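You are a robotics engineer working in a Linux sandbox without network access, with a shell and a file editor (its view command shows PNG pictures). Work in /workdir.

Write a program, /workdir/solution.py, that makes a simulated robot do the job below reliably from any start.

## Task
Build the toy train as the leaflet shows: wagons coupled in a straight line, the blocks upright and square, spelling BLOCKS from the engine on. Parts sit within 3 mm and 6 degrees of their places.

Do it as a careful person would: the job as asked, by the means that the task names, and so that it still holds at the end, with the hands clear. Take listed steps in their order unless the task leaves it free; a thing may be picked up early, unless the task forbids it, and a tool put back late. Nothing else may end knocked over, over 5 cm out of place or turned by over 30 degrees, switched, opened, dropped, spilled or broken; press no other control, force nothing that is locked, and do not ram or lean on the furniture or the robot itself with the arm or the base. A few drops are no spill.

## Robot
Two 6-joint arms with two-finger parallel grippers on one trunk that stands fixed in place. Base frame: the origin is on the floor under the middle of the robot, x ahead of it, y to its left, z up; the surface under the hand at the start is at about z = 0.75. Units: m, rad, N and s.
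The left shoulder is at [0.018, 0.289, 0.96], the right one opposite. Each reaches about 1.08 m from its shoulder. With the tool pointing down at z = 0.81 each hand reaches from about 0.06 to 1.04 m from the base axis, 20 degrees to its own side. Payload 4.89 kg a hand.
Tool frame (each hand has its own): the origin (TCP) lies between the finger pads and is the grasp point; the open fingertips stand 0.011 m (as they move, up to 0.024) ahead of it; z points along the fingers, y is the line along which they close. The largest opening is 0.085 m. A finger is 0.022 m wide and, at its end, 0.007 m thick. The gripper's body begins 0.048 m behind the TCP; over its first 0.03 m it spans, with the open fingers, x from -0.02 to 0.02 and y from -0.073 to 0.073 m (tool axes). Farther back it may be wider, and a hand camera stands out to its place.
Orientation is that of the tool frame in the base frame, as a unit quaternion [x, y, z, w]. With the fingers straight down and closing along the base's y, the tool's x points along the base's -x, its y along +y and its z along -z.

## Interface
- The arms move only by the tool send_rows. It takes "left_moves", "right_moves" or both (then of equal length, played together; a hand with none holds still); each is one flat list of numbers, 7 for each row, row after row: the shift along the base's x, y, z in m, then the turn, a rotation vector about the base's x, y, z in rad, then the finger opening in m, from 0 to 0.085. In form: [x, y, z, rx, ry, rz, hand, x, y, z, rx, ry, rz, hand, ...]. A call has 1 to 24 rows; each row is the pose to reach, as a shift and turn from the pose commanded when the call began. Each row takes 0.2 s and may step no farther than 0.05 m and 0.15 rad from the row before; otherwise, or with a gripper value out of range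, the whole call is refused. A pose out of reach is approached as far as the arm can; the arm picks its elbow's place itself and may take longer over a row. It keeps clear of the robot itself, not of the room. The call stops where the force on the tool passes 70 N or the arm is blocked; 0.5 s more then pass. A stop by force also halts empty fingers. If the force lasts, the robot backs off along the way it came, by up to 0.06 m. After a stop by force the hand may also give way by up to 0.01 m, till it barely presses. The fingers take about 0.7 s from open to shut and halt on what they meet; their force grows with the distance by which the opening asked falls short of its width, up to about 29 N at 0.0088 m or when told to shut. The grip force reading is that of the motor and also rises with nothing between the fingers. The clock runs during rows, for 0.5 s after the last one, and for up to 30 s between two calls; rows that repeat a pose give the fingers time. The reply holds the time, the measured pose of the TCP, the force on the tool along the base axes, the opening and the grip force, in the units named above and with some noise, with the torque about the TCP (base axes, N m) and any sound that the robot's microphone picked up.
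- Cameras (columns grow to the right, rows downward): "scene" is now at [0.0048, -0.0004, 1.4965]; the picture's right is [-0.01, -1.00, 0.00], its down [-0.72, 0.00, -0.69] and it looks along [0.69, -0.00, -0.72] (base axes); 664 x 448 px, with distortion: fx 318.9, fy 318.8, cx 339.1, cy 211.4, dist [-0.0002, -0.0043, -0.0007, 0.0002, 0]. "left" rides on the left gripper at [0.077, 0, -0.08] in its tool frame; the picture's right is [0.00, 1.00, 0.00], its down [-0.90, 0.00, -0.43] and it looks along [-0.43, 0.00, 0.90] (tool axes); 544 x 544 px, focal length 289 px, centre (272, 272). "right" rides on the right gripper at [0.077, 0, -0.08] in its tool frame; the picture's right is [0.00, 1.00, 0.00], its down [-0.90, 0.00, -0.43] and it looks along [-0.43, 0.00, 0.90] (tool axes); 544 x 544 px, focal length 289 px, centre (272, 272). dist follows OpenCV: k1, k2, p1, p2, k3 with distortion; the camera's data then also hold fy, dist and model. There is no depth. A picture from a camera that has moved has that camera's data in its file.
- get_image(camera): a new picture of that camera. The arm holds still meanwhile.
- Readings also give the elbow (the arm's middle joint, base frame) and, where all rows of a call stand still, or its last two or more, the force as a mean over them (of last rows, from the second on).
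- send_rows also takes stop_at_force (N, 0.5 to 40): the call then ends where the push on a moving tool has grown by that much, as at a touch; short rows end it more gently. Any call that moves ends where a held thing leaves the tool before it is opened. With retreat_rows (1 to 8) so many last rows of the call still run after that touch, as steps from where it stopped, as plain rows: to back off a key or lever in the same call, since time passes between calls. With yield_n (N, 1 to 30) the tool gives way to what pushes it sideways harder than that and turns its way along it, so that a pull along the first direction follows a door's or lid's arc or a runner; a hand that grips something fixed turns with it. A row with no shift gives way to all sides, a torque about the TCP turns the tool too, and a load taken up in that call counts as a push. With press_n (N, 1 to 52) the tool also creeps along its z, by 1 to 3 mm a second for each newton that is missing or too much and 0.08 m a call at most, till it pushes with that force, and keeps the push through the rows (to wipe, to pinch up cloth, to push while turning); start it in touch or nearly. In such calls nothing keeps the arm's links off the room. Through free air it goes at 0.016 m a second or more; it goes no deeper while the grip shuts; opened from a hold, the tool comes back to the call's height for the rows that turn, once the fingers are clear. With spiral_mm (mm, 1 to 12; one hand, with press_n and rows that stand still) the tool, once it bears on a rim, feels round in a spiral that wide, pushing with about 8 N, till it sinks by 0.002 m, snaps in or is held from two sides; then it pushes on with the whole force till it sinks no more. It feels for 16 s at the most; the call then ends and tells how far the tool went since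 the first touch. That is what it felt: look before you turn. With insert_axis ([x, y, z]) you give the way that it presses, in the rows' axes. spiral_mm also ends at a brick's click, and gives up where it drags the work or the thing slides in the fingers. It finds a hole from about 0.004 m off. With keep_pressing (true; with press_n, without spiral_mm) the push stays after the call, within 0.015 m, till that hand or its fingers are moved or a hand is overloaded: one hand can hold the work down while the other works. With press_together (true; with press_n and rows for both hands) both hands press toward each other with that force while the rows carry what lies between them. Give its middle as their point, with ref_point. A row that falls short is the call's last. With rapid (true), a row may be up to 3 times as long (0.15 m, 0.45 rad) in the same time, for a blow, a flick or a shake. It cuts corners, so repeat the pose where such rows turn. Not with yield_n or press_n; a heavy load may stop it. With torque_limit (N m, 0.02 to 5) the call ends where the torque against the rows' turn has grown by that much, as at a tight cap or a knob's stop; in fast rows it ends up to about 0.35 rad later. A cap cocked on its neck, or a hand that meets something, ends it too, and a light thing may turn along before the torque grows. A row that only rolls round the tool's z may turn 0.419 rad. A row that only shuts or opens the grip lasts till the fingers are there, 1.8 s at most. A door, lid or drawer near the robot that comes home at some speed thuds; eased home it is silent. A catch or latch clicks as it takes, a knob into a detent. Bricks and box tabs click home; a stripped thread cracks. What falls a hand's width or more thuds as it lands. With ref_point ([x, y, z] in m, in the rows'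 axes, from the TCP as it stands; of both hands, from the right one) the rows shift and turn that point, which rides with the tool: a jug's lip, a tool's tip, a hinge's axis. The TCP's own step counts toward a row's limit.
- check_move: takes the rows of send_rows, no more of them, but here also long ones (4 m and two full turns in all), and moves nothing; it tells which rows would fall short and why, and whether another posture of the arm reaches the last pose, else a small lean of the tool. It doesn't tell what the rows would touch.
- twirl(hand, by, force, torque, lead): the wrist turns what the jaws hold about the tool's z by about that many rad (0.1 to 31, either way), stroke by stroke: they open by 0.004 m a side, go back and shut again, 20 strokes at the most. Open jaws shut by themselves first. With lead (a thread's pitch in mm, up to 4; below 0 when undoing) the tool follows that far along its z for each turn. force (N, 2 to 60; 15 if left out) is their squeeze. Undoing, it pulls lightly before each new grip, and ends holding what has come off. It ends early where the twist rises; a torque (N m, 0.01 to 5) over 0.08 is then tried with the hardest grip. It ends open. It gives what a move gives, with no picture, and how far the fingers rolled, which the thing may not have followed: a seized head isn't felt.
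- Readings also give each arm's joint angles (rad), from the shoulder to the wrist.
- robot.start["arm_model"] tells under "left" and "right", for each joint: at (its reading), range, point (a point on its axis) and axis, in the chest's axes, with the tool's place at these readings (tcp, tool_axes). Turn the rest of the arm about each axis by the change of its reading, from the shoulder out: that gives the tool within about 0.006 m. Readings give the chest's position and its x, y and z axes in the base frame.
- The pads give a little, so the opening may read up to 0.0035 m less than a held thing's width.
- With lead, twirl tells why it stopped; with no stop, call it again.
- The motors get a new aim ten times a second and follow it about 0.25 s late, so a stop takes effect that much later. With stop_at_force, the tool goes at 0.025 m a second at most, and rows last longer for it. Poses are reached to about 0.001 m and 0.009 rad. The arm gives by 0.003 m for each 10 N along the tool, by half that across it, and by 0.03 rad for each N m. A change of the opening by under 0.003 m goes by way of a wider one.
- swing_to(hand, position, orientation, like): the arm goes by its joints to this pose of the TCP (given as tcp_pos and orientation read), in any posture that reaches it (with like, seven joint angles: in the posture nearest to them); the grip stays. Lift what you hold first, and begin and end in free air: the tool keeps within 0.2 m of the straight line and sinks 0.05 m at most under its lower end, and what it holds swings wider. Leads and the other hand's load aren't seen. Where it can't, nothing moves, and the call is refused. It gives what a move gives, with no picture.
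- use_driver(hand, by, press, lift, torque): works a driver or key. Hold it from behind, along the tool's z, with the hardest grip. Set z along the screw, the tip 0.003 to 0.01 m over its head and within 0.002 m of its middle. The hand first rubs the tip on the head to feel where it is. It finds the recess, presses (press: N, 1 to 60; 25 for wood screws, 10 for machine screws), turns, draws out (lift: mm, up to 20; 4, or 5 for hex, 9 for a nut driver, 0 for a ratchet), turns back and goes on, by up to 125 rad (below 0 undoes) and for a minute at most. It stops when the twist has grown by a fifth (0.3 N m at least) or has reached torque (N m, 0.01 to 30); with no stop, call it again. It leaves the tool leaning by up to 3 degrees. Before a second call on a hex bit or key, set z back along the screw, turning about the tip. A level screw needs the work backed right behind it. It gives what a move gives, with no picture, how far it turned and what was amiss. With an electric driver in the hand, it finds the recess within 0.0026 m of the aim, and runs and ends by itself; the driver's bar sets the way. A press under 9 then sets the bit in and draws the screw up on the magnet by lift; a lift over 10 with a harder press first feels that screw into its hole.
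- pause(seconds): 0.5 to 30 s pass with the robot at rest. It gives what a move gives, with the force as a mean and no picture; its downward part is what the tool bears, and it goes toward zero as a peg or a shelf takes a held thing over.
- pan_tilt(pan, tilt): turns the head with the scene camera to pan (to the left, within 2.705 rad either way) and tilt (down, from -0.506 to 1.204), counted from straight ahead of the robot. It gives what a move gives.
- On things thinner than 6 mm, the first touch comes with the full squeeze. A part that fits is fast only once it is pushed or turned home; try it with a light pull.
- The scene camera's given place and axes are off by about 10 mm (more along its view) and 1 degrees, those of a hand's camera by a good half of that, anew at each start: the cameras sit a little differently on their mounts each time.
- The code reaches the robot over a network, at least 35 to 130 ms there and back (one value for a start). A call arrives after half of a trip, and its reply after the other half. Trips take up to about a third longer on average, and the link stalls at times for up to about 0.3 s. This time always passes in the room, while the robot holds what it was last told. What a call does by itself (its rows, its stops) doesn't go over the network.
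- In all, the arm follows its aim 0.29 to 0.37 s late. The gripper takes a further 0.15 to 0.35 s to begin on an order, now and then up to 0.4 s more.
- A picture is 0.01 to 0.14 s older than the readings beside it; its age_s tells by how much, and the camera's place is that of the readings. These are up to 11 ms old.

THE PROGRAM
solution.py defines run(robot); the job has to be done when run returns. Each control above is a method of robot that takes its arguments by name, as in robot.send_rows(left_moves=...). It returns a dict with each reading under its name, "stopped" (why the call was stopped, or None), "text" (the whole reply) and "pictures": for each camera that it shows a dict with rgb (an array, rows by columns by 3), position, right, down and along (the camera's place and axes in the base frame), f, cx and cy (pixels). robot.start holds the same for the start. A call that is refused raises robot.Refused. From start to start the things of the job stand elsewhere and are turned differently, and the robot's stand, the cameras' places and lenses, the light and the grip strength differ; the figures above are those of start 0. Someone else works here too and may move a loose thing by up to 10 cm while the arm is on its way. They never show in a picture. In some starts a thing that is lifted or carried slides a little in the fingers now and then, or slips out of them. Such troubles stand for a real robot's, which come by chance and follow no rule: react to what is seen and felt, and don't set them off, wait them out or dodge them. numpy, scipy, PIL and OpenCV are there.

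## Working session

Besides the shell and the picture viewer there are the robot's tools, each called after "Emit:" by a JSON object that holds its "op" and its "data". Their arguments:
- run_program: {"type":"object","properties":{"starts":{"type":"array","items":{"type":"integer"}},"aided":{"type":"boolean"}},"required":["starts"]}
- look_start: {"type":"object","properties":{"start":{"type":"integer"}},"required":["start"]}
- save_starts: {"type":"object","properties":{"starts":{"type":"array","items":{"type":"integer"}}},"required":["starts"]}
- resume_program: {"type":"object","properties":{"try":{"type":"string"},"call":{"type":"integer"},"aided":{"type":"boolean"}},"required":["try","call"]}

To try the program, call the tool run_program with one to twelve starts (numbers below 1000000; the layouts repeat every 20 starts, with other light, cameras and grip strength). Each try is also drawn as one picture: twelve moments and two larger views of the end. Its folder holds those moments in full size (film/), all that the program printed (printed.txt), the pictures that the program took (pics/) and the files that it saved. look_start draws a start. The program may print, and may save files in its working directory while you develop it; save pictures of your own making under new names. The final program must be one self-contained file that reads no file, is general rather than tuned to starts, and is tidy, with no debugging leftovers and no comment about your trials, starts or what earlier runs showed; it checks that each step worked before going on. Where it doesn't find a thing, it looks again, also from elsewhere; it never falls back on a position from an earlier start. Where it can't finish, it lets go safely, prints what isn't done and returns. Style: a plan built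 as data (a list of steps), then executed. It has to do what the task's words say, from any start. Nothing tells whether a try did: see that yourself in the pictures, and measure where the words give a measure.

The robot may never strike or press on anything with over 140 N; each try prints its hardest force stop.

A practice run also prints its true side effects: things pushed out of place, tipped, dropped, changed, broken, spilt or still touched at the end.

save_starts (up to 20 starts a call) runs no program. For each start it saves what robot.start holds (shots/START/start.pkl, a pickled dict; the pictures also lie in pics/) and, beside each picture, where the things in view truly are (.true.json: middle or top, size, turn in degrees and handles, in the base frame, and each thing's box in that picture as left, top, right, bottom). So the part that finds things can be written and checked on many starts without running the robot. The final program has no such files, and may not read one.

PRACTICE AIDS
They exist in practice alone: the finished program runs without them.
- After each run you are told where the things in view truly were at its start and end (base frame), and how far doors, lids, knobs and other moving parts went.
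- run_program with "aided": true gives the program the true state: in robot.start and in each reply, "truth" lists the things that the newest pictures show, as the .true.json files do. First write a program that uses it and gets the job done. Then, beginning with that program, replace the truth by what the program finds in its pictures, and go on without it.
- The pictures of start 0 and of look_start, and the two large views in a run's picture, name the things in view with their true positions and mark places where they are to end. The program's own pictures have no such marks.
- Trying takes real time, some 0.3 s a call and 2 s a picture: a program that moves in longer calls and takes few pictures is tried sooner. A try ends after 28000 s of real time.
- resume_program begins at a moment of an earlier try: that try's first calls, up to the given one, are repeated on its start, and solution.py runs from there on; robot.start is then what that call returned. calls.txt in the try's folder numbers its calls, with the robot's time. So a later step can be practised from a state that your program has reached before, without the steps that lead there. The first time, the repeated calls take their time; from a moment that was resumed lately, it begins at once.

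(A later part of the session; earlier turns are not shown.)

```bash
cd /workdir; cat src/a_geometry.py src/b_vision.py
```

```text
"""Build the toy train of the leaflet on the work board.

The hand cameras are calibrated on the board, the parts are found by fitting their shapes to
the pictures, and then the steps of PLAN are carried out and checked one by one.
Poses are 4 x 4 matrices in the base frame and in metres; shapes are written in millimetres.
"""
import itertools
from collections import Counter
from dataclasses import dataclass
from functools import lru_cache

import cv2
import numpy as np
from scipy.linalg import block_diag
from scipy.spatial import ConvexHull
from scipy.spatial.distance import cdist
from scipy.spatial.transform import Rotation

MM = 1e-3
DEG = np.pi / 180
UP = np.array([0.0, 0.0, 1.0])


# ---------------------------------------------------------------- poses

def turn(rotvec):
    return cv2.Rodrigues(np.asarray(rotvec, float))[0]


def rotvec_of(R):
    return Rotation.from_matrix(R).as_rotvec()


def pose(p=(0, 0, 0), R=np.eye(3)):
    T = np.eye(4)
    T[:3, :3], T[:3, 3] = R, p
    return T


def level(x, y, z, yaw=0.0):
    return pose((x, y, z), turn((0, 0, yaw)))


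def inverse(T):
    return np.linalg.inv(T)


def apply(T, points):
    return np.asarray(points) @ T[:3, :3].T + T[:3, 3]


def shifted(T, shift):
    return pose(T[:3, 3] + shift, T[:3, :3])


def turned_about(T, point, R):
    return pose(point + R @ (T[:3, 3] - point), R @ T[:3, :3])


def unit(v):
    return v / np.maximum(np.linalg.norm(v, axis=-1, keepdims=True), 1e-12)


def angle_between(a, b):
    return float(np.arccos(np.clip(np.dot(a, b), -1, 1)))


def swing(a, b):
    """The shortest rotation vector that takes direction a to direction b."""
    return unit(np.cross(a, b)) * angle_between(a, b)


def is_near(A, B, distance, angle):
    return (np.linalg.norm(A[:3, 3] - B[:3, 3]) < distance
            and np.sum(A[:3, :3] * B[:3, :3]) > 1 + 2 * np.cos(angle))


def yaw_of(T):
    return float(np.arctan2(T[1, 0], T[0, 0]))


def wrapped(angle, period=2 * np.pi):
    return (angle + period / 2) % period - period / 2


def grid(*axes):
    return np.stack(np.meshgrid(*axes, indexing="ij"), -1).reshape(-1, len(axes))


# ---------------------------------------------------------------- shapes

SIGNS = grid(*[(-1.0, 1.0)] * 3)
OCTANT = unit(np.array([(a, b, 4.0 - a - b) for a in range(5) for b in range(5 - a)]))


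class Solid:
    """A convex piece of one paint: fine vertices for outlines, a few planes for rays and gaps."""

    def __init__(self, fine, coarse, paint):
        self.vertices, self.paint = fine * MM, paint
        self.planes = np.unique(ConvexHull(coarse * MM).equations.round(6), axis=0)
        self.centre = (self.vertices.min(0) + self.vertices.max(0)) / 2
        self.radius = np.linalg.norm(coarse * MM - self.centre, axis=1).max()

    def distance(self, points):
        return (points @ self.planes[:, :3].T + self.planes[:, 3]).max(1)


def box(centre, size, rounding, paint):
    half = np.array(size) / 2
    fine = (SIGNS[:, None] * (half - rounding + rounding * OCTANT)).reshape(-1, 3)
    coarse = SIGNS * (half - 0.1 * rounding)
    if rounding > 3:
        coarse = (SIGNS[:, None] * (half - 0.6 * rounding * (1 - np.eye(3)))).reshape(-1, 3)
    return Solid(fine + centre, coarse + centre, paint)


def rod(centre, profile, paint, axis=2):
    """A body of revolution from its (radius, height) profile."""
    def rings(count):
        a = np.arange(count) * 2 * np.pi / count
        points = np.vstack([np.c_[r * np.cos(a), r * np.sin(a), 0 * a + h] for r, h in profile])
        return np.roll(points, axis - 2, axis=1) + centre
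    return Solid(rings(32), rings(12), paint)


def hole(x, z, side=1):
    return rod((x, 0, z), [(5.4, -0.5 * side), (5.4, 0.05 * side)], "hole")


def bore(x, height):
    return [hole(x, height), hole(x, 0, -1)]


def peg(x, foot, top, radius=5.0):
    return rod((x, 0, 0), [(radius, foot), (radius, top - 2), (radius - 1.6, top)], "wood")


def running_gear(paint):
    tyre = [(15.2, -4.5), (17, -2.7), (17, 2.7), (15.2, 4.5)]
    wheels = [rod((x, y, 17), tyre, paint, axis=1) for x in (-46, 46) for y in (-30, 30)]
    return [box((0, 0, 20), (140, 50, 16), 2, "wood"), *wheels,
            box((81, 0, 15), (26, 18, 6), 0.5, "wood"), peg(85, 18, 36, 4.0)]


LYING = turn((np.pi / 2, 0, 0))
ON_END = turn((0, np.pi / 2, 0))
INVERTED = turn((np.pi, 0, 0))


@dataclass(eq=False)
class Shape:
    """A kind of part. Its origin is the middle of its underside; x points to the train's tail."""
    solids: list
    size: tuple                 # of the body that the fingers take, mm
    middle: float               # height of that body's middle, mm
    reach_in: float             # how far the fingertips go past the middle, mm
    symmetry: int               # equal turns about z; 0 for a round part
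    rests: tuple = ()           # the ways it can lie, other than upright
    two_sided: bool = False     # top and bottom are alike
    marking: str = ""           # key of MARKINGS for the picture on its four sides

    def __post_init__(self):
        self.vertices = np.vstack([s.vertices for s in self.solids])
        self.centre = np.array([0, 0, self.middle * MM])
        self.radius = np.linalg.norm(self.vertices - self.centre, axis=1).max()
        self.height = self.vertices[:, 2].max()
        self.is_vehicle = self.symmetry == 1
        samples = grid(*[np.linspace(a, b, int((b - a) / 0.006) + 2)
                         for a, b in zip(self.vertices.min(0), self.vertices.max(0))])
        depth = np.min([s.distance(samples) for s in self.solids], axis=0)
        self.skin = samples[np.abs(depth + 0.002) < 0.0035]

    def twins(self, T):
        """The poses in which the part looks and serves the same as in T."""
        count = self.symmetry or 12
        spins = [T @ level(0, 0, 0, 2 * np.pi * k / count) for k in range(count)]
        flipped = turned_about(np.eye(4), self.centre, INVERTED)
        return spins + [P @ flipped for P in spins if self.two_sided]

    def nearest_twin(self, T, model):
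        if self.symmetry == 0:
            spin = T[:3, :3].T @ model[:3, :3]
            return T @ level(0, 0, 0, np.arctan2(spin[1, 0] - spin[0, 1], spin[0, 0] + spin[1, 1]))
        return max(self.twins(T), key=lambda P: np.sum(P[:3, :3] * model[:3, :3]))


def toppled(angle):
    """How a vehicle can lie: on the wheels of one side, or rolled on until its pegs touch."""
    return tuple(turn((roll * DEG, 0, 0)) for roll in (90, -90, angle, -angle))


def block(paint, letter):
    return Shape([box((0, 0, 18), (36, 36, 36), 2, paint), *bore(0, 36)], (36, 36, 36), 18, 8, 4,
                 two_sided=letter == "O", marking=letter)


WAGON = Shape([*running_gear("black"), peg(-47, 28, 56), peg(0, 28, 56), peg(47, 28, 56),
               rod((-88, 0, 0), [(12, 20), (12, 28)], "black"),
               box((-74, 0, 24), (8, 14, 8), 0.3, "black")], (140, 50, 16), 20, 9, 1, toppled(142))
SHAPES = {
    "chassis": Shape([*running_gear("red"), peg(-48, 28, 80), peg(-14, 28, 73), peg(40, 28, 84)],
                     (140, 50, 16), 20, 7, 1, toppled(122)),
    "wagon 1": WAGON,
    "wagon 2": WAGON,
    "block B": block("pink", "B"),
    "block L": block("orange", "L"),
    "block O": block("yellow", "O"),
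    "block C": block("green", "C"),
    "block K": block("blue", "K"),
    "block S": block("purple", "S"),
    "cab": Shape([box((0, 0, 23), (42, 42, 46), 2.3, "red"), *bore(0, 46),
                  box((0, 0, 30.6), (42.3, 27, 19.5), 0.1, "window"),
                  box((0, 0, 30.6), (27, 42.3, 19.5), 0.1, "window")], (42, 42, 46), 23, 9, 4,
                 (LYING,), marking="window"),
    "boiler": Shape([box((0, 0, 17), (69.6, 38, 34), 6, "black"), *bore(-17, 34), *bore(17, 34)],
                    (70, 38, 34), 17, 7, 2, (LYING, ON_END), two_sided=True),
    "roof": Shape([box((0, 0, 8), (52, 52, 16), 4, "white"), *bore(0, 16)], (52, 52, 16), 8, 5, 4,
                  (LYING,), two_sided=True),
    "funnel": Shape([rod((0, 0, 0), [(11, 0), (11, 26)], "grey"),
                     rod((0, 0, 0), [(11, 24.8), (14, 30), (14, 32)], "grey"), *bore(0, 32)],
                    (28, 28, 32), 16, 7, 0, (turn((84 * DEG, 0, 0)), INVERTED)),
    "dome": Shape([rod((0, 0, 0), [(11.5, 0), (12, 0.5), (12, 13.6), (11.1, 16.8), (8.5, 19.5),
                                   (4.6, 21.4), (1.5, 21.9)], "yellow"), hole(0, 0, -1)],
                  (24, 24, 22), 11, 8, 0, (LYING, INVERTED)),
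}
BOARD = Shape([box((0, 0, -0.2), (376, 856, 0.4), 0.01, "board")], (400, 880, 9), 0, 0, 2)
BOARD_HALF = np.array(BOARD.size[:2]) * MM / 2
BOARD_THICKNESS = BOARD.size[2] * MM
PIN = np.array([85, 0, 36]) * MM
RING = np.array([-88, 0, 20]) * MM


# ---------------------------------------------------------------- the hand

CAMERA = pose((0.077, 0, -0.08), turn((0, -25.5 * DEG, 0)) @ turn(np.pi / 2 * UP))
MAX_OPENING = 0.085


def fingertip(opening):
    """How far the fingertips stand ahead of the TCP."""
    return np.sqrt(0.0572 ** 2 - (opening / 2 - 0.0049) ** 2) - 0.0321


def bar(a, b, thickness, width):
    """A finger link between two (y, z) joints of the tool frame."""
    rim = np.array([(np.cos(t), np.sin(t)) for t in np.arange(8) * np.pi / 4]) * thickness / 2
    side = np.vstack([np.add(a, rim), np.add(b, rim)])
    points = np.vstack([np.c_[np.full(len(side), x), side] for x in (-width / 2, width / 2)])
    return Solid(points, points, "hand")


@lru_cache(maxsize=None)
def gripper(opening_mm):
    """The solids of the hand in the tool frame, and points spread over their faces."""
    half, tip = opening_mm / 2, fingertip(opening_mm * MM) / MM
    lean = np.arcsin((half - 4.9) / 57.2) + 60 * DEG
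    solids = [box((0, 0, -62), (40, 30, 26), 0.1, "hand"),
              rod((0, 0, 0), [(38, -150), (38, -84), (24, -64)], "hand"),
              box((-43, 0, -103), (26, 36, 42), 0.1, "hand")]
    for s in (-1, 1):
        inner, outer = (s * (half + 7.8), tip - 44.8), (s * (half + 25.7), tip - 51.3)
        knuckle = (s * (30.6 + 32.1 * np.sin(lean)), -83.4 + 32.1 * np.cos(lean))
        solids += [box((0, s * (half + 3.7), tip - 19), (22, 7.4, 38), 0.1, "hand"),
                   bar((s * (half + 8), tip - 11), (s * (half + 9), tip - 42), 10, 15),
                   bar(inner, outer, 13, 17), bar((s * 12.7, -76.9), inner, 13, 39),
                   bar(knuckle, outer, 13, 28), bar((s * 30.6, -83.4), knuckle, 16, 28)]
    points = []
    for solid in solids + [box((80, 0, -94), (44, 36, 44), 0.1, "hand")]:
        low, high = solid.vertices.min(0), solid.vertices.max(0)
        step = 0.0055 if high[2] > 0 else 0.01
        samples = grid(*[np.linspace(a, b, int((b - a) / step) + 2) for a, b in zip(low, high)])
        points.append(samples[np.abs(solid.distance(samples) + 0.001) < 0.002])
    return solids, np.vstack(points)


# ---------------------------------------------------------------- pictures

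# Colours relative to the board's, as (log R/G, log B/G, log brightness):
# share of the picture, mean, then the covariance's Cholesky factor row by row.
COLOURS = [
    ("board", 0.6, (0.005, -0.020, -0.34), (0.029, -0.003, 0.028, -0.039, 0.024, 0.149)),
    ("board", 5.4, (0.000, 0.001, -0.05), (0.021, -0.003, 0.025, -0.002, 0.009, 0.118)),
    ("table", 0.8, (0.343, -0.419, -0.05), (0.022, -0.008, 0.034, 0.028, 0.037, 0.147)),
    ("table", 4.2, (0.329, -0.366, 0.14), (0.026, -0.020, 0.036, -0.029, 0.022, 0.114)),
    ("wood", 0.8, (0.311, -0.467, -0.11), (0.033, -0.037, 0.047, -0.048, 0.007, 0.183)),
    ("wood", 2.2, (0.280, -0.437, 0.29), (0.036, -0.018, 0.034, -0.043, 0.020, 0.120)),
    ("neutral", 1.0, (0.127, -0.172, 0.54), (0.022, -0.006, 0.030, -0.011, 0.022, 0.189)),
    ("neutral", 2.0, (0.113, -0.140, -0.47), (0.037, -0.032, 0.039, 0.064, -0.103, 0.362)),
    ("red", 1.0, (0.869, -0.234, -0.23), (0.090, -0.018, 0.049, -0.074, -0.074, 0.248)),
    ("pink", 1.0, (0.498, -0.004, 0.23), (0.058, 0.003, 0.039, -0.025, -0.073, 0.239)),
    ("orange", 1.0, (0.554, -0.671, -0.09), (0.058, -0.067, 0.080, -0.138, -0.115, 0.222)),
    ("orange", 0.4, (0.440, -0.560, 0.19), (0.035, -0.020, 0.040, -0.020, 0.020, 0.080)),
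    ("yellow", 0.4, (0.220, -0.810, 0.27), (0.030, -0.020, 0.060, -0.010, 0.030, 0.080)),
    ("yellow", 1.0, (0.265, -0.920, 0.12), (0.043, -0.088, 0.103, -0.122, 0.018, 0.179)),
    ("yellow", 1.0, (0.324, -1.004, -0.28), (0.036, -0.074, 0.098, 0.067, -0.022, 0.292)),
    ("green", 1.0, (-0.326, -0.537, -0.14), (0.065, 0.032, 0.045, 0.129, -0.105, 0.202)),
    ("blue", 1.0, (-0.296, 0.185, -0.09), (0.072, -0.027, 0.033, 0.037, 0.029, 0.263)),
    ("purple", 1.0, (0.347, 0.289, 0.01), (0.035, 0.030, 0.038, 0.010, -0.037, 0.246)),
]
FEATURES = np.float32([(1, -1, 0), (0, -1, 1), (1 / 3, 1 / 3, 1 / 3)]).T
CLIPPED = 246
VIVID = ("red", "pink", "orange", "yellow", "green", "blue", "purple")
# What stands on the four sides of a part: height of its middle, width and height in mm,
# and its rows from the top as bit patterns.
MARKINGS = {
    "B": (18, 12.5, 25, "FC FE FF E7 E7 EF FE FE FF E7 E7 E7 E7 FE FE 00"),
    "L": (18, 12.5, 25, "70 70 70 70 70 70 70 70 70 70 70 70 70 7E 7E 3C"),
    "O": (18, 12.5, 25, "7E FF E7 E7 E7 E7 E7 E7 E7 E7 E7 E7 E7 E7 FF 7E"),
    "C": (18, 12.5, 25, "3C 7E 7F FF E7 E7 E6 E0 E0 E7 E7 E7 E7 7E 7E 00"),
    "K": (18, 12.5, 25, "EF EF EE FE FE FE FC FC FC FE FE EE EE EE E7 E7"),
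    "S": (18, 12.5, 25, "3C 7E FE EE EE F0 78 7C 1E 0E EF E7 EE 7E 7E 18"),
    "window": (30.6, 26.5, 19, "FF FF FF FF FF FF"),
}
SEEN = 0.45         # a fit that scores this much is taken for the part
SURE = 0.7          # with this much no better one is looked for
GONE = 0.2          # with less, even a part that was on a peg is no longer there


def log_ratios(image, reference):
    return np.float32(np.log(image + 10) - np.log(reference + 10))


def paint_evidence(image, reference):
    """For each paint, how likely each pixel shows it (0 to 255)."""
    logs, likely = log_ratios(image, reference), {}
    light, glaring = logs.mean(-1), np.nonzero(image.max(-1) > CLIPPED)
    seen, clipped = logs[glaring], image[glaring] > CLIPPED
    for paint, share, mean, factor in COLOURS:
        # A clipped channel may be as bright as this paint would have it.
        tint = np.array([mean[0], 0, mean[1]])
        logs[glaring] = np.where(clipped, (seen - tint).max(1, keepdims=True) + tint, seen)
        root = np.zeros((3, 3), np.float32)
        root[np.tril_indices(3)] = factor
        whitened = (logs @ FEATURES - np.float32(mean)) @ np.linalg.inv(root).T
        spread = np.einsum("...i,...i", whitened, whitened)
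        density = share / root.diagonal().prod() * (1 + spread / 7) ** -5
        likely[paint] = likely.get(paint, 0) + density
    total = sum(likely.values()) + 1e-20
    neutral = likely.pop("neutral")
    likely["white"] = neutral * np.clip((light + 0.4) / 0.3, 0, 1)
    likely["black"] = neutral * np.clip((0.3 - light) / 0.4, 0, 1)
    likely["grey"] = neutral * np.clip(np.minimum(light + 1.4, 0.9 - light) / 0.4, 0, 1)
< truncated lines 344-457 >
...+ (1 - t) * depth[b[k]]))[:, None]
    points = solid.vertices[a[k]] * (1 - t) + solid.vertices[b[k]] * t
    return points, np.c_[sides[k, 1], -sides[k, 0]] / lengths[k, None]


def board_outline(view, T):
    """Like silhouette, for the edge of the board's blue field, which may pass behind the camera."""
    corners = np.array([(1, 1, 0), (-1, 1, 0), (-1, -1, 0), (1, -1, 0)]) * BOARD.vertices.max(0)
    sides = np.roll(corners, -1, axis=0) - corners
    points = np.vstack([c + np.linspace(0.02, 0.98, 70)[:, None] * s for c, s in zip(corners, sides)])
    ahead = points + np.repeat(unit(sides), 70, axis=0) * MM
    step = unit(view.project(apply(T, ahead)) - view.project(apply(T, points)))
    front = view.local(apply(T, points))[:, 2] > 0.05
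    return points[front], np.c_[-step[:, 1], step[:, 0]][front]


def contour(view, shape, T, others):
    """The edges of a part that should show: points (own frame), picture normals and paints."""
    if shape is BOARD:
        pieces = [board_outline(view, T)]
    else:
        pieces = [silhouette(view, solid, T, 3) for solid in shape.solids]
    owner = np.concatenate([np.full(len(p), i) for i, (p, _) in enumerate(pieces)])
    points, normals = (np.vstack(x) for x in zip(*pieces))
    world = apply(T, points)
    uv = view.project(world)
    solids = placed(shape, T) + others
    paints = np.array([solid.paint for solid, _ in solids] + [""])
    inner, _ = cast(view.eye, view.rays(uv - 1.5 * normals), solids)
    outer, depth = cast(view.eye, view.rays(uv + 2.5 * normals), solids)
    behind = depth > view.local(world)[:, 2] - MM
    rim = (paints[owner] == "hole") & (outer >= 0) & (outer < len(shape.solids))
    keep = (inner == owner) & (paints[outer] != paints[owner]) & (behind | rim)
    keep &= (sample(view.clear, uv + normals) > 0) & (paints[owner] != "window")
    return points[keep], normals[keep], paints[owner[keep]]


def find_edges(view, uv, normals, paints, reach):
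    """How far along each normal the picture's edge lies (pixels), and how far to trust it."""
    t = np.arange(-reach - 3, reach + 3.01, 0.5)
    lines = uv[:, None] + t[:, None] * normals[:, None]
    across = np.c_[-normals[:, 1], normals[:, 0]][:, None]
    colours = sum(sample(view.image, lines + k * across) for k in (-1, 0, 1)) / 3
    inside = -np.log(colours.mean(2) + 10) * 2
    for paint in set(paints) - {"hole"}:
        inside[paints == paint] = view.evidence(paint, lines[paints == paint])
    inside = cv2.blur(inside, (5, 1))
    drop = np.clip(inside[:, :-8] - inside[:, 8:], 0, 1)[:, 1:-1]
    change = (colours[:, 2:] - colours[:, :-2])[:, 4:-4]
    strength = np.linalg.norm(change - 0.4 * change.mean(2, keepdims=True), axis=2)
    t = t[5:-5]
    merit = np.sqrt(strength) * (0.1 + drop) * np.exp(-0.5 * (t / (reach + 1)) ** 2)
    peak = (strength[:, 1:-1] >= strength[:, :-2]) & (strength[:, 1:-1] >= strength[:, 2:])
    k, row = 1 + np.argmax(merit[:, 1:-1] * peak, axis=1), np.arange(len(uv))
    a, b, c = strength[row, k - 1], strength[row, k], strength[row, k + 1]
    offset = t[k] + np.clip(0.25 * (a - c) / np.minimum(a - 2 * b + c, -1e-6), -0.5, 0.5)
    return offset, peak[row, k - 1] * np.minimum(b / 8, 1) * np.minimum(0.25 + 2 * drop[row, k], 1)


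def edge_terms(view, shape, T, others, reach):
    """Edge errors and weights, with their slopes for a twist of the part and of the camera."""
    points, normals, paints = contour(view, shape, T, others)
    if len(points) < 4:
        return np.zeros(0), np.zeros(0), np.zeros((0, 6)), np.zeros((0, 6))
    world = apply(T, points)
    local = view.local(world)
    error, trust = find_edges(view, view.project(world), normals, paints, reach)
    weight = trust / (1 + (error / (0.55 * reach)) ** 2) ** 2
    slope = np.c_[normals, -(normals * local[:, :2]).sum(1) / local[:, 2]] * view.focal / local[:, 2:]
    in_base = slope @ view.pose[:3, :3].T
    of_part = np.c_[in_base * MM, np.cross(world - apply(T, shape.centre), in_base) * DEG]
    of_camera = -np.c_[slope * MM, np.cross(local, slope) * DEG]
    return error, weight, of_part, of_camera


def twisted(shape, T, twist):
    """The pose after a shift (mm) and a turn about the part's middle (degrees), in base axes."""
    T = turned_about(T, apply(T, shape.centre), turn(twist[3:] * DEG))
    return shifted(T, twist[:3] * MM)


def twist_between(shape, A, B):
    return np.r_[(apply(B, shape.centre) - apply(A, shape.centre)) / MM,
                 rotvec_of(B[:3, :3] @ A[:3, :3].T) / DEG]


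def stiffness(spreads, axes=np.eye(3)):
    """The prior of a pose from its six spreads (mm, degrees) along the given axes."""
    both = np.kron(np.eye(2), axes)
    return both @ np.diag(1 / np.square(spreads, dtype=float)) @ both.T


LOOSE = stiffness((20, 20, 10, 8, 8, 30))
STANDING = stiffness((20, 20, 0.03, 0.02, 0.02, 30))
LEANING = stiffness((10, 10, 1, 1.5, 1.5, 10))
STILL = stiffness((0.5, 0.5, 0.03, 0.02, 0.02, 0.7))


def fit(shape, T, views, others, prior, reaches=(6, 5, 3, 2, 1.5, 1.5), anchor=None):
    """Move a pose until the shape's edges lie on those of the pictures."""
    anchor = T if anchor is None else anchor
    for reach in reaches:
        normal, pull = prior.copy(), prior @ twist_between(shape, T, anchor)
        for view in views:
            error, weight, slopes, _ = edge_terms(view, shape, T, others, reach)
            normal += slopes.T @ (slopes * weight[:, None])
            pull += slopes.T @ (weight * error)
        T = twisted(shape, T, np.linalg.solve(normal, pull))
    return T


def judge(shape, T, views, others):
    """How well a pose explains the pictures (0 to 1); None if hardly any of the part is in view."""
    on_edge, painted, spilt = [], [], 0
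    solids = placed(shape, T) + others
    for view in views:
        points, normals, paints = contour(view, shape, T, others)
        if len(points) < 12:
            continue
        world = apply(T, points)
        error, trust = find_edges(view, view.project(world), normals, paints, 3)
        slack = 0.7 + 0.25 * MM * view.focal / view.local(world)[:, 2]
        on_edge += list(np.minimum(2 * trust, 1) * np.exp(-0.5 * (error / slack) ** 2))
        if shape.solids[0].paint in VIVID:
            beyond = (view.project(world) + 4 * normals)[paints != "hole"]
            unknown = cast(view.eye, view.rays(beyond), solids)[0] < 0
            spilt += np.sum(unknown & (view.evidence(shape.solids[0].paint, beyond) > 0.6))
        uv = view.project(apply(T, shape.skin))
        uv = uv[sample(view.clear, uv) > 0]
        first, _ = cast(view.eye, view.rays(uv), solids)
        for index, solid in enumerate(shape.solids):
            if solid.paint in view.paints and np.any(first == index):
                painted += list(view.evidence(solid.paint, uv[first == index]))
    if len(on_edge) < 25 or not painted:
        return None
    return float(np.mean(on_edge) * min(1.0, np.mean(painted) / 0.65) * max(0.0, 1 - 2 * spilt / len(on_edge)))


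def best_twist(shape, T, views, others, twists):
    """Of many small changes of a pose, the one whose outline best encloses the part's paint."""
    middle = apply(T, shape.centre)
    spins = Rotation.from_rotvec(twists[:, 3:] * DEG).as_matrix().transpose(0, 2, 1)
    score = -1e-4 * np.linalg.norm(twists, axis=1)
    for view in views:
        points, normals, paints = contour(view, shape, T, others)
        keep = np.flatnonzero(paints != "hole")
        keep = keep[::len(keep) // 80 + 1]
        uv = view.project((apply(T, points[keep]) - middle) @ spins + (middle + twists[:, :3] * MM)[:, None])
        for paint in set(paints[keep]):
            at, out = uv[:, paints[keep] == paint], 3 * normals[keep][paints[keep] == paint]
            score += (view.evidence(paint, at - out) - view.evidence(paint, at + out)).sum(1) / (len(keep) + 5)
    return score.max(), twisted(shape, T, twists[np.argmax(score)])


def marking_match(shape, T, views, others):
    """How well the holes and the letters or windows of a cube-like part agree with a pose."""
    height, width, tall, rows = MARKINGS[shape.marking]
    picture = np.pad(np.float32(np.unpackbits(np.uint8(list(bytes.fromhex(rows)))[:, None], axis=1)), 1)
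    half = np.array(shape.size) / 2
    a, b = grid(*[np.linspace(-0.78, 0.78, 25)] * 2).T
    at = np.c_[a * half[1] / width + 0.5, 0.5 - (half[2] * (1 + b) - height) / tall]
    sign = sample(picture, at * (np.array(picture.shape[::-1]) - 2) + 0.5)
    opening = -1.0 * (np.hypot(a, b) * half[0] < 5.4)
    faces = [(turn((0, 0, k * np.pi / 2)), np.c_[0 * a + 1, a, b], sign) for k in range(4)]
    faces += [(R, np.c_[a, b, 0 * a + 1], opening) for R in (np.eye(3), INVERTED)]
    total = weights = 1e-9
    for view, (R, points, pattern) in itertools.product(views, faces):
        world = apply(T, (points * half) @ R.T * MM + shape.centre)
        sight = view.eye - world.mean(0)
        facing = unit(world.mean(0) - apply(T, shape.centre)) @ unit(sight)
        if facing < 0.25:
            continue
        uv = view.project(world)
        shown = (sample(view.clear, uv) > 0) & (cast(view.eye, view.rays(uv), others)[1]
                                                > view.local(world)[:, 2])
        if shown.mean() > 0.7:
            value = np.log(sample(view.image, uv[shown]).min(1) + 20)
            value, expected = value - value.mean(), pattern[shown] - pattern[shown].mean()
            weight = facing / (sight @ sight)
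            total += weight * unit(value) @ unit(expected)
            weights += weight
    return total / weights


def which_way_up(shape, T, views, others):
    """Turn a fitted cube so that its markings agree with the pictures."""
    turns = [np.eye(3), INVERTED, LYING, LYING.T, ON_END, ON_END.T]
    poses = [T @ turned_about(np.eye(4), shape.centre, R) for R in turns]
    return max(poses, key=lambda P: marking_match(shape, P, views, others) + 0.01 * P[2, 2])


# ---------------------------------------------------------------- searching

class Overhead:
    """Several pictures merged into maps from above, each sharp at one height."""
    CELL = 2.5 * MM

    def __init__(self, views, frame, low, high):
        self.views, self.frame, self.low = views, frame, np.array(low)
        axes = [np.arange(a, b, self.CELL) for a, b in zip(low, high)]
        self.size = tuple(len(a) for a in axes)
        self.cells = grid(*axes, [0.0])
        self.levels = {}

    def evidence(self, paint, height):
        if height not in self.levels:
            places = [v.project(apply(self.frame, self.cells + height * UP)) for v in self.views]
            self.levels[height] = [(np.float32(uv), sample(v.clear, uv))
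                                   for v, uv in zip(self.views, places)]
        total = count = 0
        for view, (uv, shown) in zip(self.views, self.levels[height]):
            total, count = total + shown * view.evidence(paint, uv), count + shown
        return np.float32(total / (count + 0.3)).reshape(self.size)

    def place(self, index):
        return np.r_[self.low + np.array(np.unravel_index(index, self.size)) * self.CELL, 0]


def resting(shape, R):
    """The pose of a shape that lies on the plane z = 0, turned by R, its middle over the origin."""
    middle = R @ shape.centre
    return pose((-middle[0], -middle[1], -(shape.vertices @ R[2]).min()), R)


def footprints(shape, T):
    """Correlation kernels of a resting shape seen from above, one for each of its paints."""
    cells = int(shape.radius / Overhead.CELL) + 5
    line = np.arange(-cells, cells + 1) * Overhead.CELL
    solids = [(solid, T) for solid in shape.solids if solid.paint != "hole"]
    first, _ = cast(50 * UP, grid(line, line, [-50.0]), solids)
    seen = np.array([solid.paint for solid, _ in solids] + [""])[first].reshape(len(line), -1)
    kernels = {}
    for paint in set(seen.ravel()) - {"", "window"}:
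        inside = np.float32(seen == paint)
        halo = cv2.dilate(inside, cv2.getStructuringElement(cv2.MORPH_ELLIPSE, (9, 9))) - inside
        kernels[paint] = inside / inside.sum() - 0.7 * halo / halo.sum()
    return kernels


def guesses(shape, rests, overhead, taken, floor=0.0):
    """Likely poses of a shape that rests at a height in one of some ways, the likeliest first."""
    found = []
    for R in rests:
        upright = abs(R[2, 2]) > 0.9
        span = (360 / shape.symmetry if shape.symmetry else 1) if upright else 360
        if not upright and shape.symmetry > 1:
            span = 180
        rest = resting(shape, R)
        top = min(0.75 * apply(rest, shape.vertices)[:, 2].max(), 0.026)
        height = round((floor + top) / 0.012) * 0.012
        maps = {}
        for yaw in np.arange(0, span, 10 if shape.is_vehicle else 22.5) * DEG:
            T = level(0, 0, floor, yaw) @ rest
            kernels = footprints(shape, T)
            for paint in kernels.keys() - maps.keys():
                maps[paint] = overhead.evidence(paint, height) ** 2 * ~taken
            score = np.mean([cv2.filter2D(maps[p], -1, k) for p, k in kernels.items()], axis=0)
            score[taken] = -1
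            for _ in range(2 if span > 1 else 5):
                best = int(np.argmax(score))
                found.append((score.flat[best] + 0.05 * (R[2, 2] > 0.9),
                              overhead.frame @ shifted(T, overhead.place(best))))
                cv2.circle(score, [int(i) for i in np.unravel_index(best, score.shape)[::-1]], 14, -1, -1)
    return [T for score, T in sorted(found, key=lambda item: -item[0]) if score > 0.08]


def nearest_views(views, point, count):
    """The closest pictures that show a point."""
    shown = [v for v in views if sample(v.clear, v.project(point + 0.015 * SIGNS)).mean() > 0.7]
    return sorted(shown, key=lambda v: np.linalg.norm(v.eye - point))[:count]


def locate_board(views, height):
    """A first pose of the board: a bluish field of its size with wood all round it."""
    cell = 0.006
    xs, ys = np.arange(0, 1.4, cell), np.arange(-1, 1, cell)
    points = grid(xs, ys, [height])
    blue = np.zeros(len(points))
    for view in views:
        uv = view.project(points)
        logs = np.log(sample(view.image, uv) + 10)
        blue += np.clip((logs[:, 2] - logs[:, 0] + 0.1) / 0.25, -1, 1) * sample(view.clear, uv)
    blue = np.float32(np.clip(blue, -1, 1)).reshape(len(xs), -1)
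    line, best = np.arange(-90, 91) * cell, (-1, None)
    for yaw in np.arange(-30, 31, 1.5) * DEG:
        local = np.abs(grid(line, line, [0]) @ turn((0, 0, yaw)))[:, :2] - BOARD.vertices.max(0)[:2]
        outside = local.max(1).reshape(len(line), -1)
        field, frame = outside < 0, (outside > 0) & (outside < 0.03)
        score = cv2.filter2D(blue, -1, field / field.sum() - frame / frame.sum())
        i, j = np.unravel_index(np.argmax(score), score.shape)
        if score[i, j] > best[0]:
            best = (score[i, j], level(xs[i], ys[j], height, yaw))
    return best[1] if best[0] > 0.7 else None
```

Emit:
{"op": "run_program", "data": {"starts": [275,222,245]}}

```text
start 275: the program ran to its end; ended at 1139 s after 623 calls; force stops 0; side effects: none; picture: runs/025_start275/film.png
truly, at the start (base frame, m): red-wheeled engine chassis middle [0.69, -0.189, 0.801], turned -86.0 degrees; train wagon middle [0.436, -0.051, 0.782], turned 3.0 degrees; train wagon middle [0.718, -0.359, 0.787], turned -156.0 degrees; black boiler middle [0.791, 0.179, 0.776], turned 117.0 degrees; red cab middle [0.516, 0.081, 0.782], turned 4.0 degrees; white roof middle [0.666, 0.328, 0.767], turned 155.0 degrees; grey funnel middle [0.524, 0.312, 0.775], turned -4.0 degrees; gold dome middle [0.677, 0.145, 0.77], turned -104.0 degrees; pink peg block middle [0.447, -0.449, 0.777], turned -166.0 degrees; orange peg block middle [0.53, -0.402, 0.777], turned -74.0 degrees; yellow peg block middle [0.654, -0.475, 0.777], turned 58.0 degrees; green peg block middle [0.708, -0.036, 0.777], turned -126.0 degrees; blue peg block middle [0.465, -0.167, 0.777], turned 57.0 degrees; purple peg block middle [0.567, -0.175, 0.777], turned 15.0 degrees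; base tier front snap bead middle [0.69, 0.389, 0.967], slid to 0.0 (shut 0.0, open 0.004); base tier left door middle [0.581, 0.387, 0.871], turned to 0.0 degrees (shut 0.0, open 150.0)
truly, at the end (base frame, m): red-wheeled engine chassis middle [0.588, 0.158, 0.801], turned -88.0 degrees; train wagon middle [0.6, -0.172, 0.787], turned -89.0 degrees; train wagon middle [0.593, 0.001, 0.787], turned -88.0 degrees; black boiler middle [0.586, 0.2, 0.804], turned 92.0 degrees; red cab middle [0.588, 0.131, 0.81], turned 2.0 degrees; white roof middle [0.589, 0.13, 0.841], turned 92.0 degrees; grey funnel middle [0.586, 0.217, 0.837], turned 2.0 degrees; gold dome middle [0.587, 0.183, 0.832], turned -161.0 degrees; pink peg block middle [0.592, 0.044, 0.805], turned -88.0 degrees; orange peg block middle [0.594, -0.002, 0.805], turned -88.0 degrees; yellow peg block middle [0.595, -0.049, 0.805], turned 92.0 degrees; green peg block middle [0.599, -0.129, 0.805], turned -88.0 degrees; blue peg block middle [0.6, -0.176, 0.805], turned 92.0 degrees; purple peg block middle [0.602, -0.223, 0.805], turned -88.0 degrees; base tier left side panel middle [0.455, 0.588, 0.872], turned to 90.0 degrees (shut 0.0, open 90.0); base tier left door middle [0.581, 0.387, 0.871], turned to 0.0 degrees (shut 0.0, open 150.0)
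truly, parts that move: base tier front snap bead slides from 0 (shut) to 4 (open) mm: 0 at the start, 0 to 0 on the way, 0 at the end; base tier left door turns from 0 (shut) to 150 (open) degrees: 0 at the start, 0 to 0 on the way, 0 at the end; base tier door frame turns from 0 (shut) to 90 (open) degrees: 90 at the start, 90 to 90 on the way, 90 at the end; base tier left side panel turns from 0 (shut) to 90 (open) degrees: 90 at the start, 90 to 90 on the way, 90 at the end; base tier right door turns from 0 (shut) to 150 (open) degrees: 0 at the start, 0 to 0 on the way, 0 at the end
mount funnel: practice: made room for funnel
mount dome: practice: made room for dome
couple wagon 1: the wagon 1 is not where it was
mount block L: practice: made room for block L
mount block S: practice: made room for block S
The train is built.

start 222: the program ran to its end; ended at 824 s after 465 calls; force stops 0; side effects: none; picture: runs/025_start222/film.png
truly, at the start (base frame, m): red-wheeled engine chassis middle [0.883, 0.351, 0.797], turned 101.0 degrees; train wagon middle [0.853, 0.005, 0.787], turned 95.0 degrees; train wagon middle [0.715, -0.396, 0.787], turned 146.0 degrees; black boiler middle [0.718, 0.229, 0.776], turned 27.0 degrees; red cab middle [0.574, 0.175, 0.782], turned -139.0 degrees; white roof middle [0.66, 0.416, 0.767], turned 36.0 degrees; grey funnel middle [0.525, 0.249, 0.775], turned -89.0 degrees; gold dome middle [0.607, 0.253, 0.77], turned 40.0 degrees; pink peg block middle [0.489, -0.474, 0.768], turned 19.0 degrees; orange peg block middle [0.605, -0.23, 0.777], turned 18.0 degrees; yellow peg block middle [0.518, -0.177, 0.777], turned -9.0 degrees; green peg block middle [0.475, 0.068, 0.773], turned 107.0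 degrees; blue peg block middle [0.633, -0.035, 0.777], turned -154.0 degrees; purple peg block middle [0.577, 0.037, 0.777], turned -168.0 degrees; base tier left door middle [0.631, 0.487, 0.871], turned to 0.0 degrees (shut 0.0, open 150.0); base tier front snap bead middle [0.74, 0.489, 0.967], slid to 0.0 (shut 0.0, open 0.004)
truly, at the end (base frame, m): red-wheeled engine chassis middle [0.681, 0.238, 0.801], turned -90.0 degrees; train wagon middle [0.68, 0.08, 0.787], turned -90.0 degrees; train wagon middle [0.68, -0.093, 0.787], turned -90.0 degrees; black boiler middle [0.682, 0.281, 0.804], turned 90.0 degrees; red cab middle [0.68, 0.211, 0.81], turned -90.0 degrees; white roof middle [0.681, 0.211, 0.841], turned 0.0 degrees; grey funnel middle [0.681, 0.298, 0.837], turned -90.0 degrees; gold dome middle [0.681, 0.264, 0.832], turned 19.0 degrees; pink peg block middle [0.68, 0.124, 0.805], turned 90.0 degrees; orange peg block middle [0.68, 0.077, 0.805], turned -1.0 degrees; yellow peg block middle [0.679, 0.031, 0.805], turned -1.0 degrees; green peg block middle [0.68, -0.05, 0.805], turned 90.0 degrees; blue peg block middle [0.68, -0.096, 0.805], turned 180.0 degrees; purple peg block middle [0.68, -0.143, 0.805], turned -90.0 degrees; base tier left door middle [0.631, 0.487, 0.871], turned to 0.0 degrees (shut 0.0, open 150.0); base tier left side panel middle [0.505, 0.688, 0.872], turned to 90.0 degrees (shut 0.0, open 90.0)
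truly, parts that move: base tier left door turns from 0 (shut) to 150 (open) degrees: 0 at the start, 0 to 0 on the way, 0 at the end; base tier front snap bead slides from 0 (shut) to 4 (open) mm: 0 at the start, 0 to 0 on the way, 0 at the end; base tier door frame turns from 0 (shut) to 90 (open) degrees: 90 at the start, 90 to 90 on the way, 90 at the end; base tier left side panel turns from 0 (shut) to 90 (open) degrees: 90 at the start, 90 to 90 on the way, 90 at the end; base tier right door turns from 0 (shut) to 150 (open) degrees: 0 at the start, 0 to 0 on the way, 0 at the end
couple wagon 1: the block K slipped out of the fingers
couple wagon 1: the left arm stopped in row 1 (left hand): the held thing left the tool; the commanded pose is now the measured one
mount block L: practice: made room for block L
mount block S: practice: made room for block S
The train is built.

start 245: the program ran to its end; ended at 1216 s after 672 calls; force stops 0; side effects: none; picture: runs/025_start245/film.png
truly, at the start (base frame, m): red-wheeled engine chassis middle [0.536, 0.025, 0.797], turned -57.0 degrees; train wagon middle [0.769, -0.123, 0.787], turned 149.0 degrees; train wagon middle [0.76, -0.353, 0.787], turned -85.0 degrees; black boiler middle [0.565, 0.397, 0.776], turned -136.0 degrees; red cab middle [0.545, 0.316, 0.782], turned -153.0 degrees; white roof middle [0.775, 0.316, 0.767], turned 65.0 degrees; grey funnel middle [0.855, 0.417, 0.775], turned 157.0 degrees; gold dome middle [0.927, 0.324, 0.77], turned 63.0 degrees; pink peg block middle [0.659, -0.257, 0.777], turned -19.0 degrees; orange peg block middle [0.632, -0.498, 0.768], turned 44.0 degrees; yellow peg block middle [0.593, -0.139, 0.777], turned -22.0 degrees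; green peg block middle [0.879, 0.259, 0.777], turned 46.0 degrees; blue peg block middle [0.548, -0.368, 0.777], turned -167.0 degrees; purple peg block middle [0.886, -0.253, 0.777], turned 103.0 degrees; base tier front snap bead middle [0.727, 0.486, 0.967], slid to 0.0 (shut 0.0, open 0.004); base tier left door middle [0.618, 0.484, 0.871], turned to 0.0 degrees (shut 0.0, open 150.0)
truly, at the end (base frame, m): red-wheeled engine chassis middle [0.594, 0.175, 0.801], turned -89.0 degrees; train wagon middle [0.597, 0.017, 0.787], turned -89.0 degrees; train wagon middle [0.584, -0.154, 0.787], turned -99.0 degrees; black boiler middle [0.593, 0.218, 0.804], turned -89.0 degrees; red cab middle [0.595, 0.148, 0.81], turned -179.0 degrees; white roof middle [0.595, 0.147, 0.841], turned 1.0 degrees; grey funnel middle [0.593, 0.235, 0.837], turned 115.0 degrees; gold dome middle [0.595, 0.201, 0.832], turned 41.0 degrees; pink peg block middle [0.597, 0.06, 0.805], turned 1.0 degrees; orange peg block middle [0.598, 0.014, 0.805], turned 91.0 degrees; yellow peg block middle [0.597, -0.033, 0.805], turned 0.0 degrees; green peg block middle [0.591, -0.111, 0.805], turned -9.0 degrees; blue peg block middle [0.584, -0.157, 0.805], turned -98.0 degrees; purple peg block middle [0.576, -0.203, 0.805], turned 82.0 degrees; base tier left door middle [0.618, 0.484, 0.871], turned to 0.0 degrees (shut 0.0, open 150.0); base tier left side panel middle [0.494, 0.687, 0.872], turned to 90.0 degrees (shut 0.0, open 90.0)
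truly, parts that move: base tier front snap bead slides from 0 (shut) to 4 (open) mm: 0 at the start, 0 to 0 on the way, 0 at the end; base tier left door turns from 0 (shut) to 150 (open) degrees: 0 at the start, 0 to 0 on the way, 0 at the end; base tier door frame turns from 0 (shut) to 90 (open) degrees: 90 at the start, 90 to 90 on the way, 90 at the end; base tier left side panel turns from 0 (shut) to 90 (open) degrees: 90 at the start, 90 to 90 on the way, 90 at the end; base tier right door turns from 0 (shut) to 150 (open) degrees: 0 at the start, 0 to 0 on the way, 0 at the end
mount block L: practice: made room for block L
mount block S: practice: made room for block S
straighten wagon 2: there is no way to take the wagon 2
straighten wagon 2: there is no way to take the wagon 2
straighten wagon 2: there is no way to take the wagon 2
straighten wagon 2: there is no way to take the wagon 2
straighten wagon 2: there is no way to take the wagon 2
straighten wagon 2: there is no way to take the wagon 2
straighten wagon 2: there is no way to take the wagon 2
straighten wagon 2: there is no way to take the wagon 2
straighten wagon 2: there is no way to take the wagon 2
straighten wagon 2: there is no way to take the wagon 2
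straighten wagon 2: there is no way to take the wagon 2
straighten wagon 2: there is no way to take the wagon 2
Giving up: too many tries to straighten wagon 2
Not done: straighten wagon 2
```

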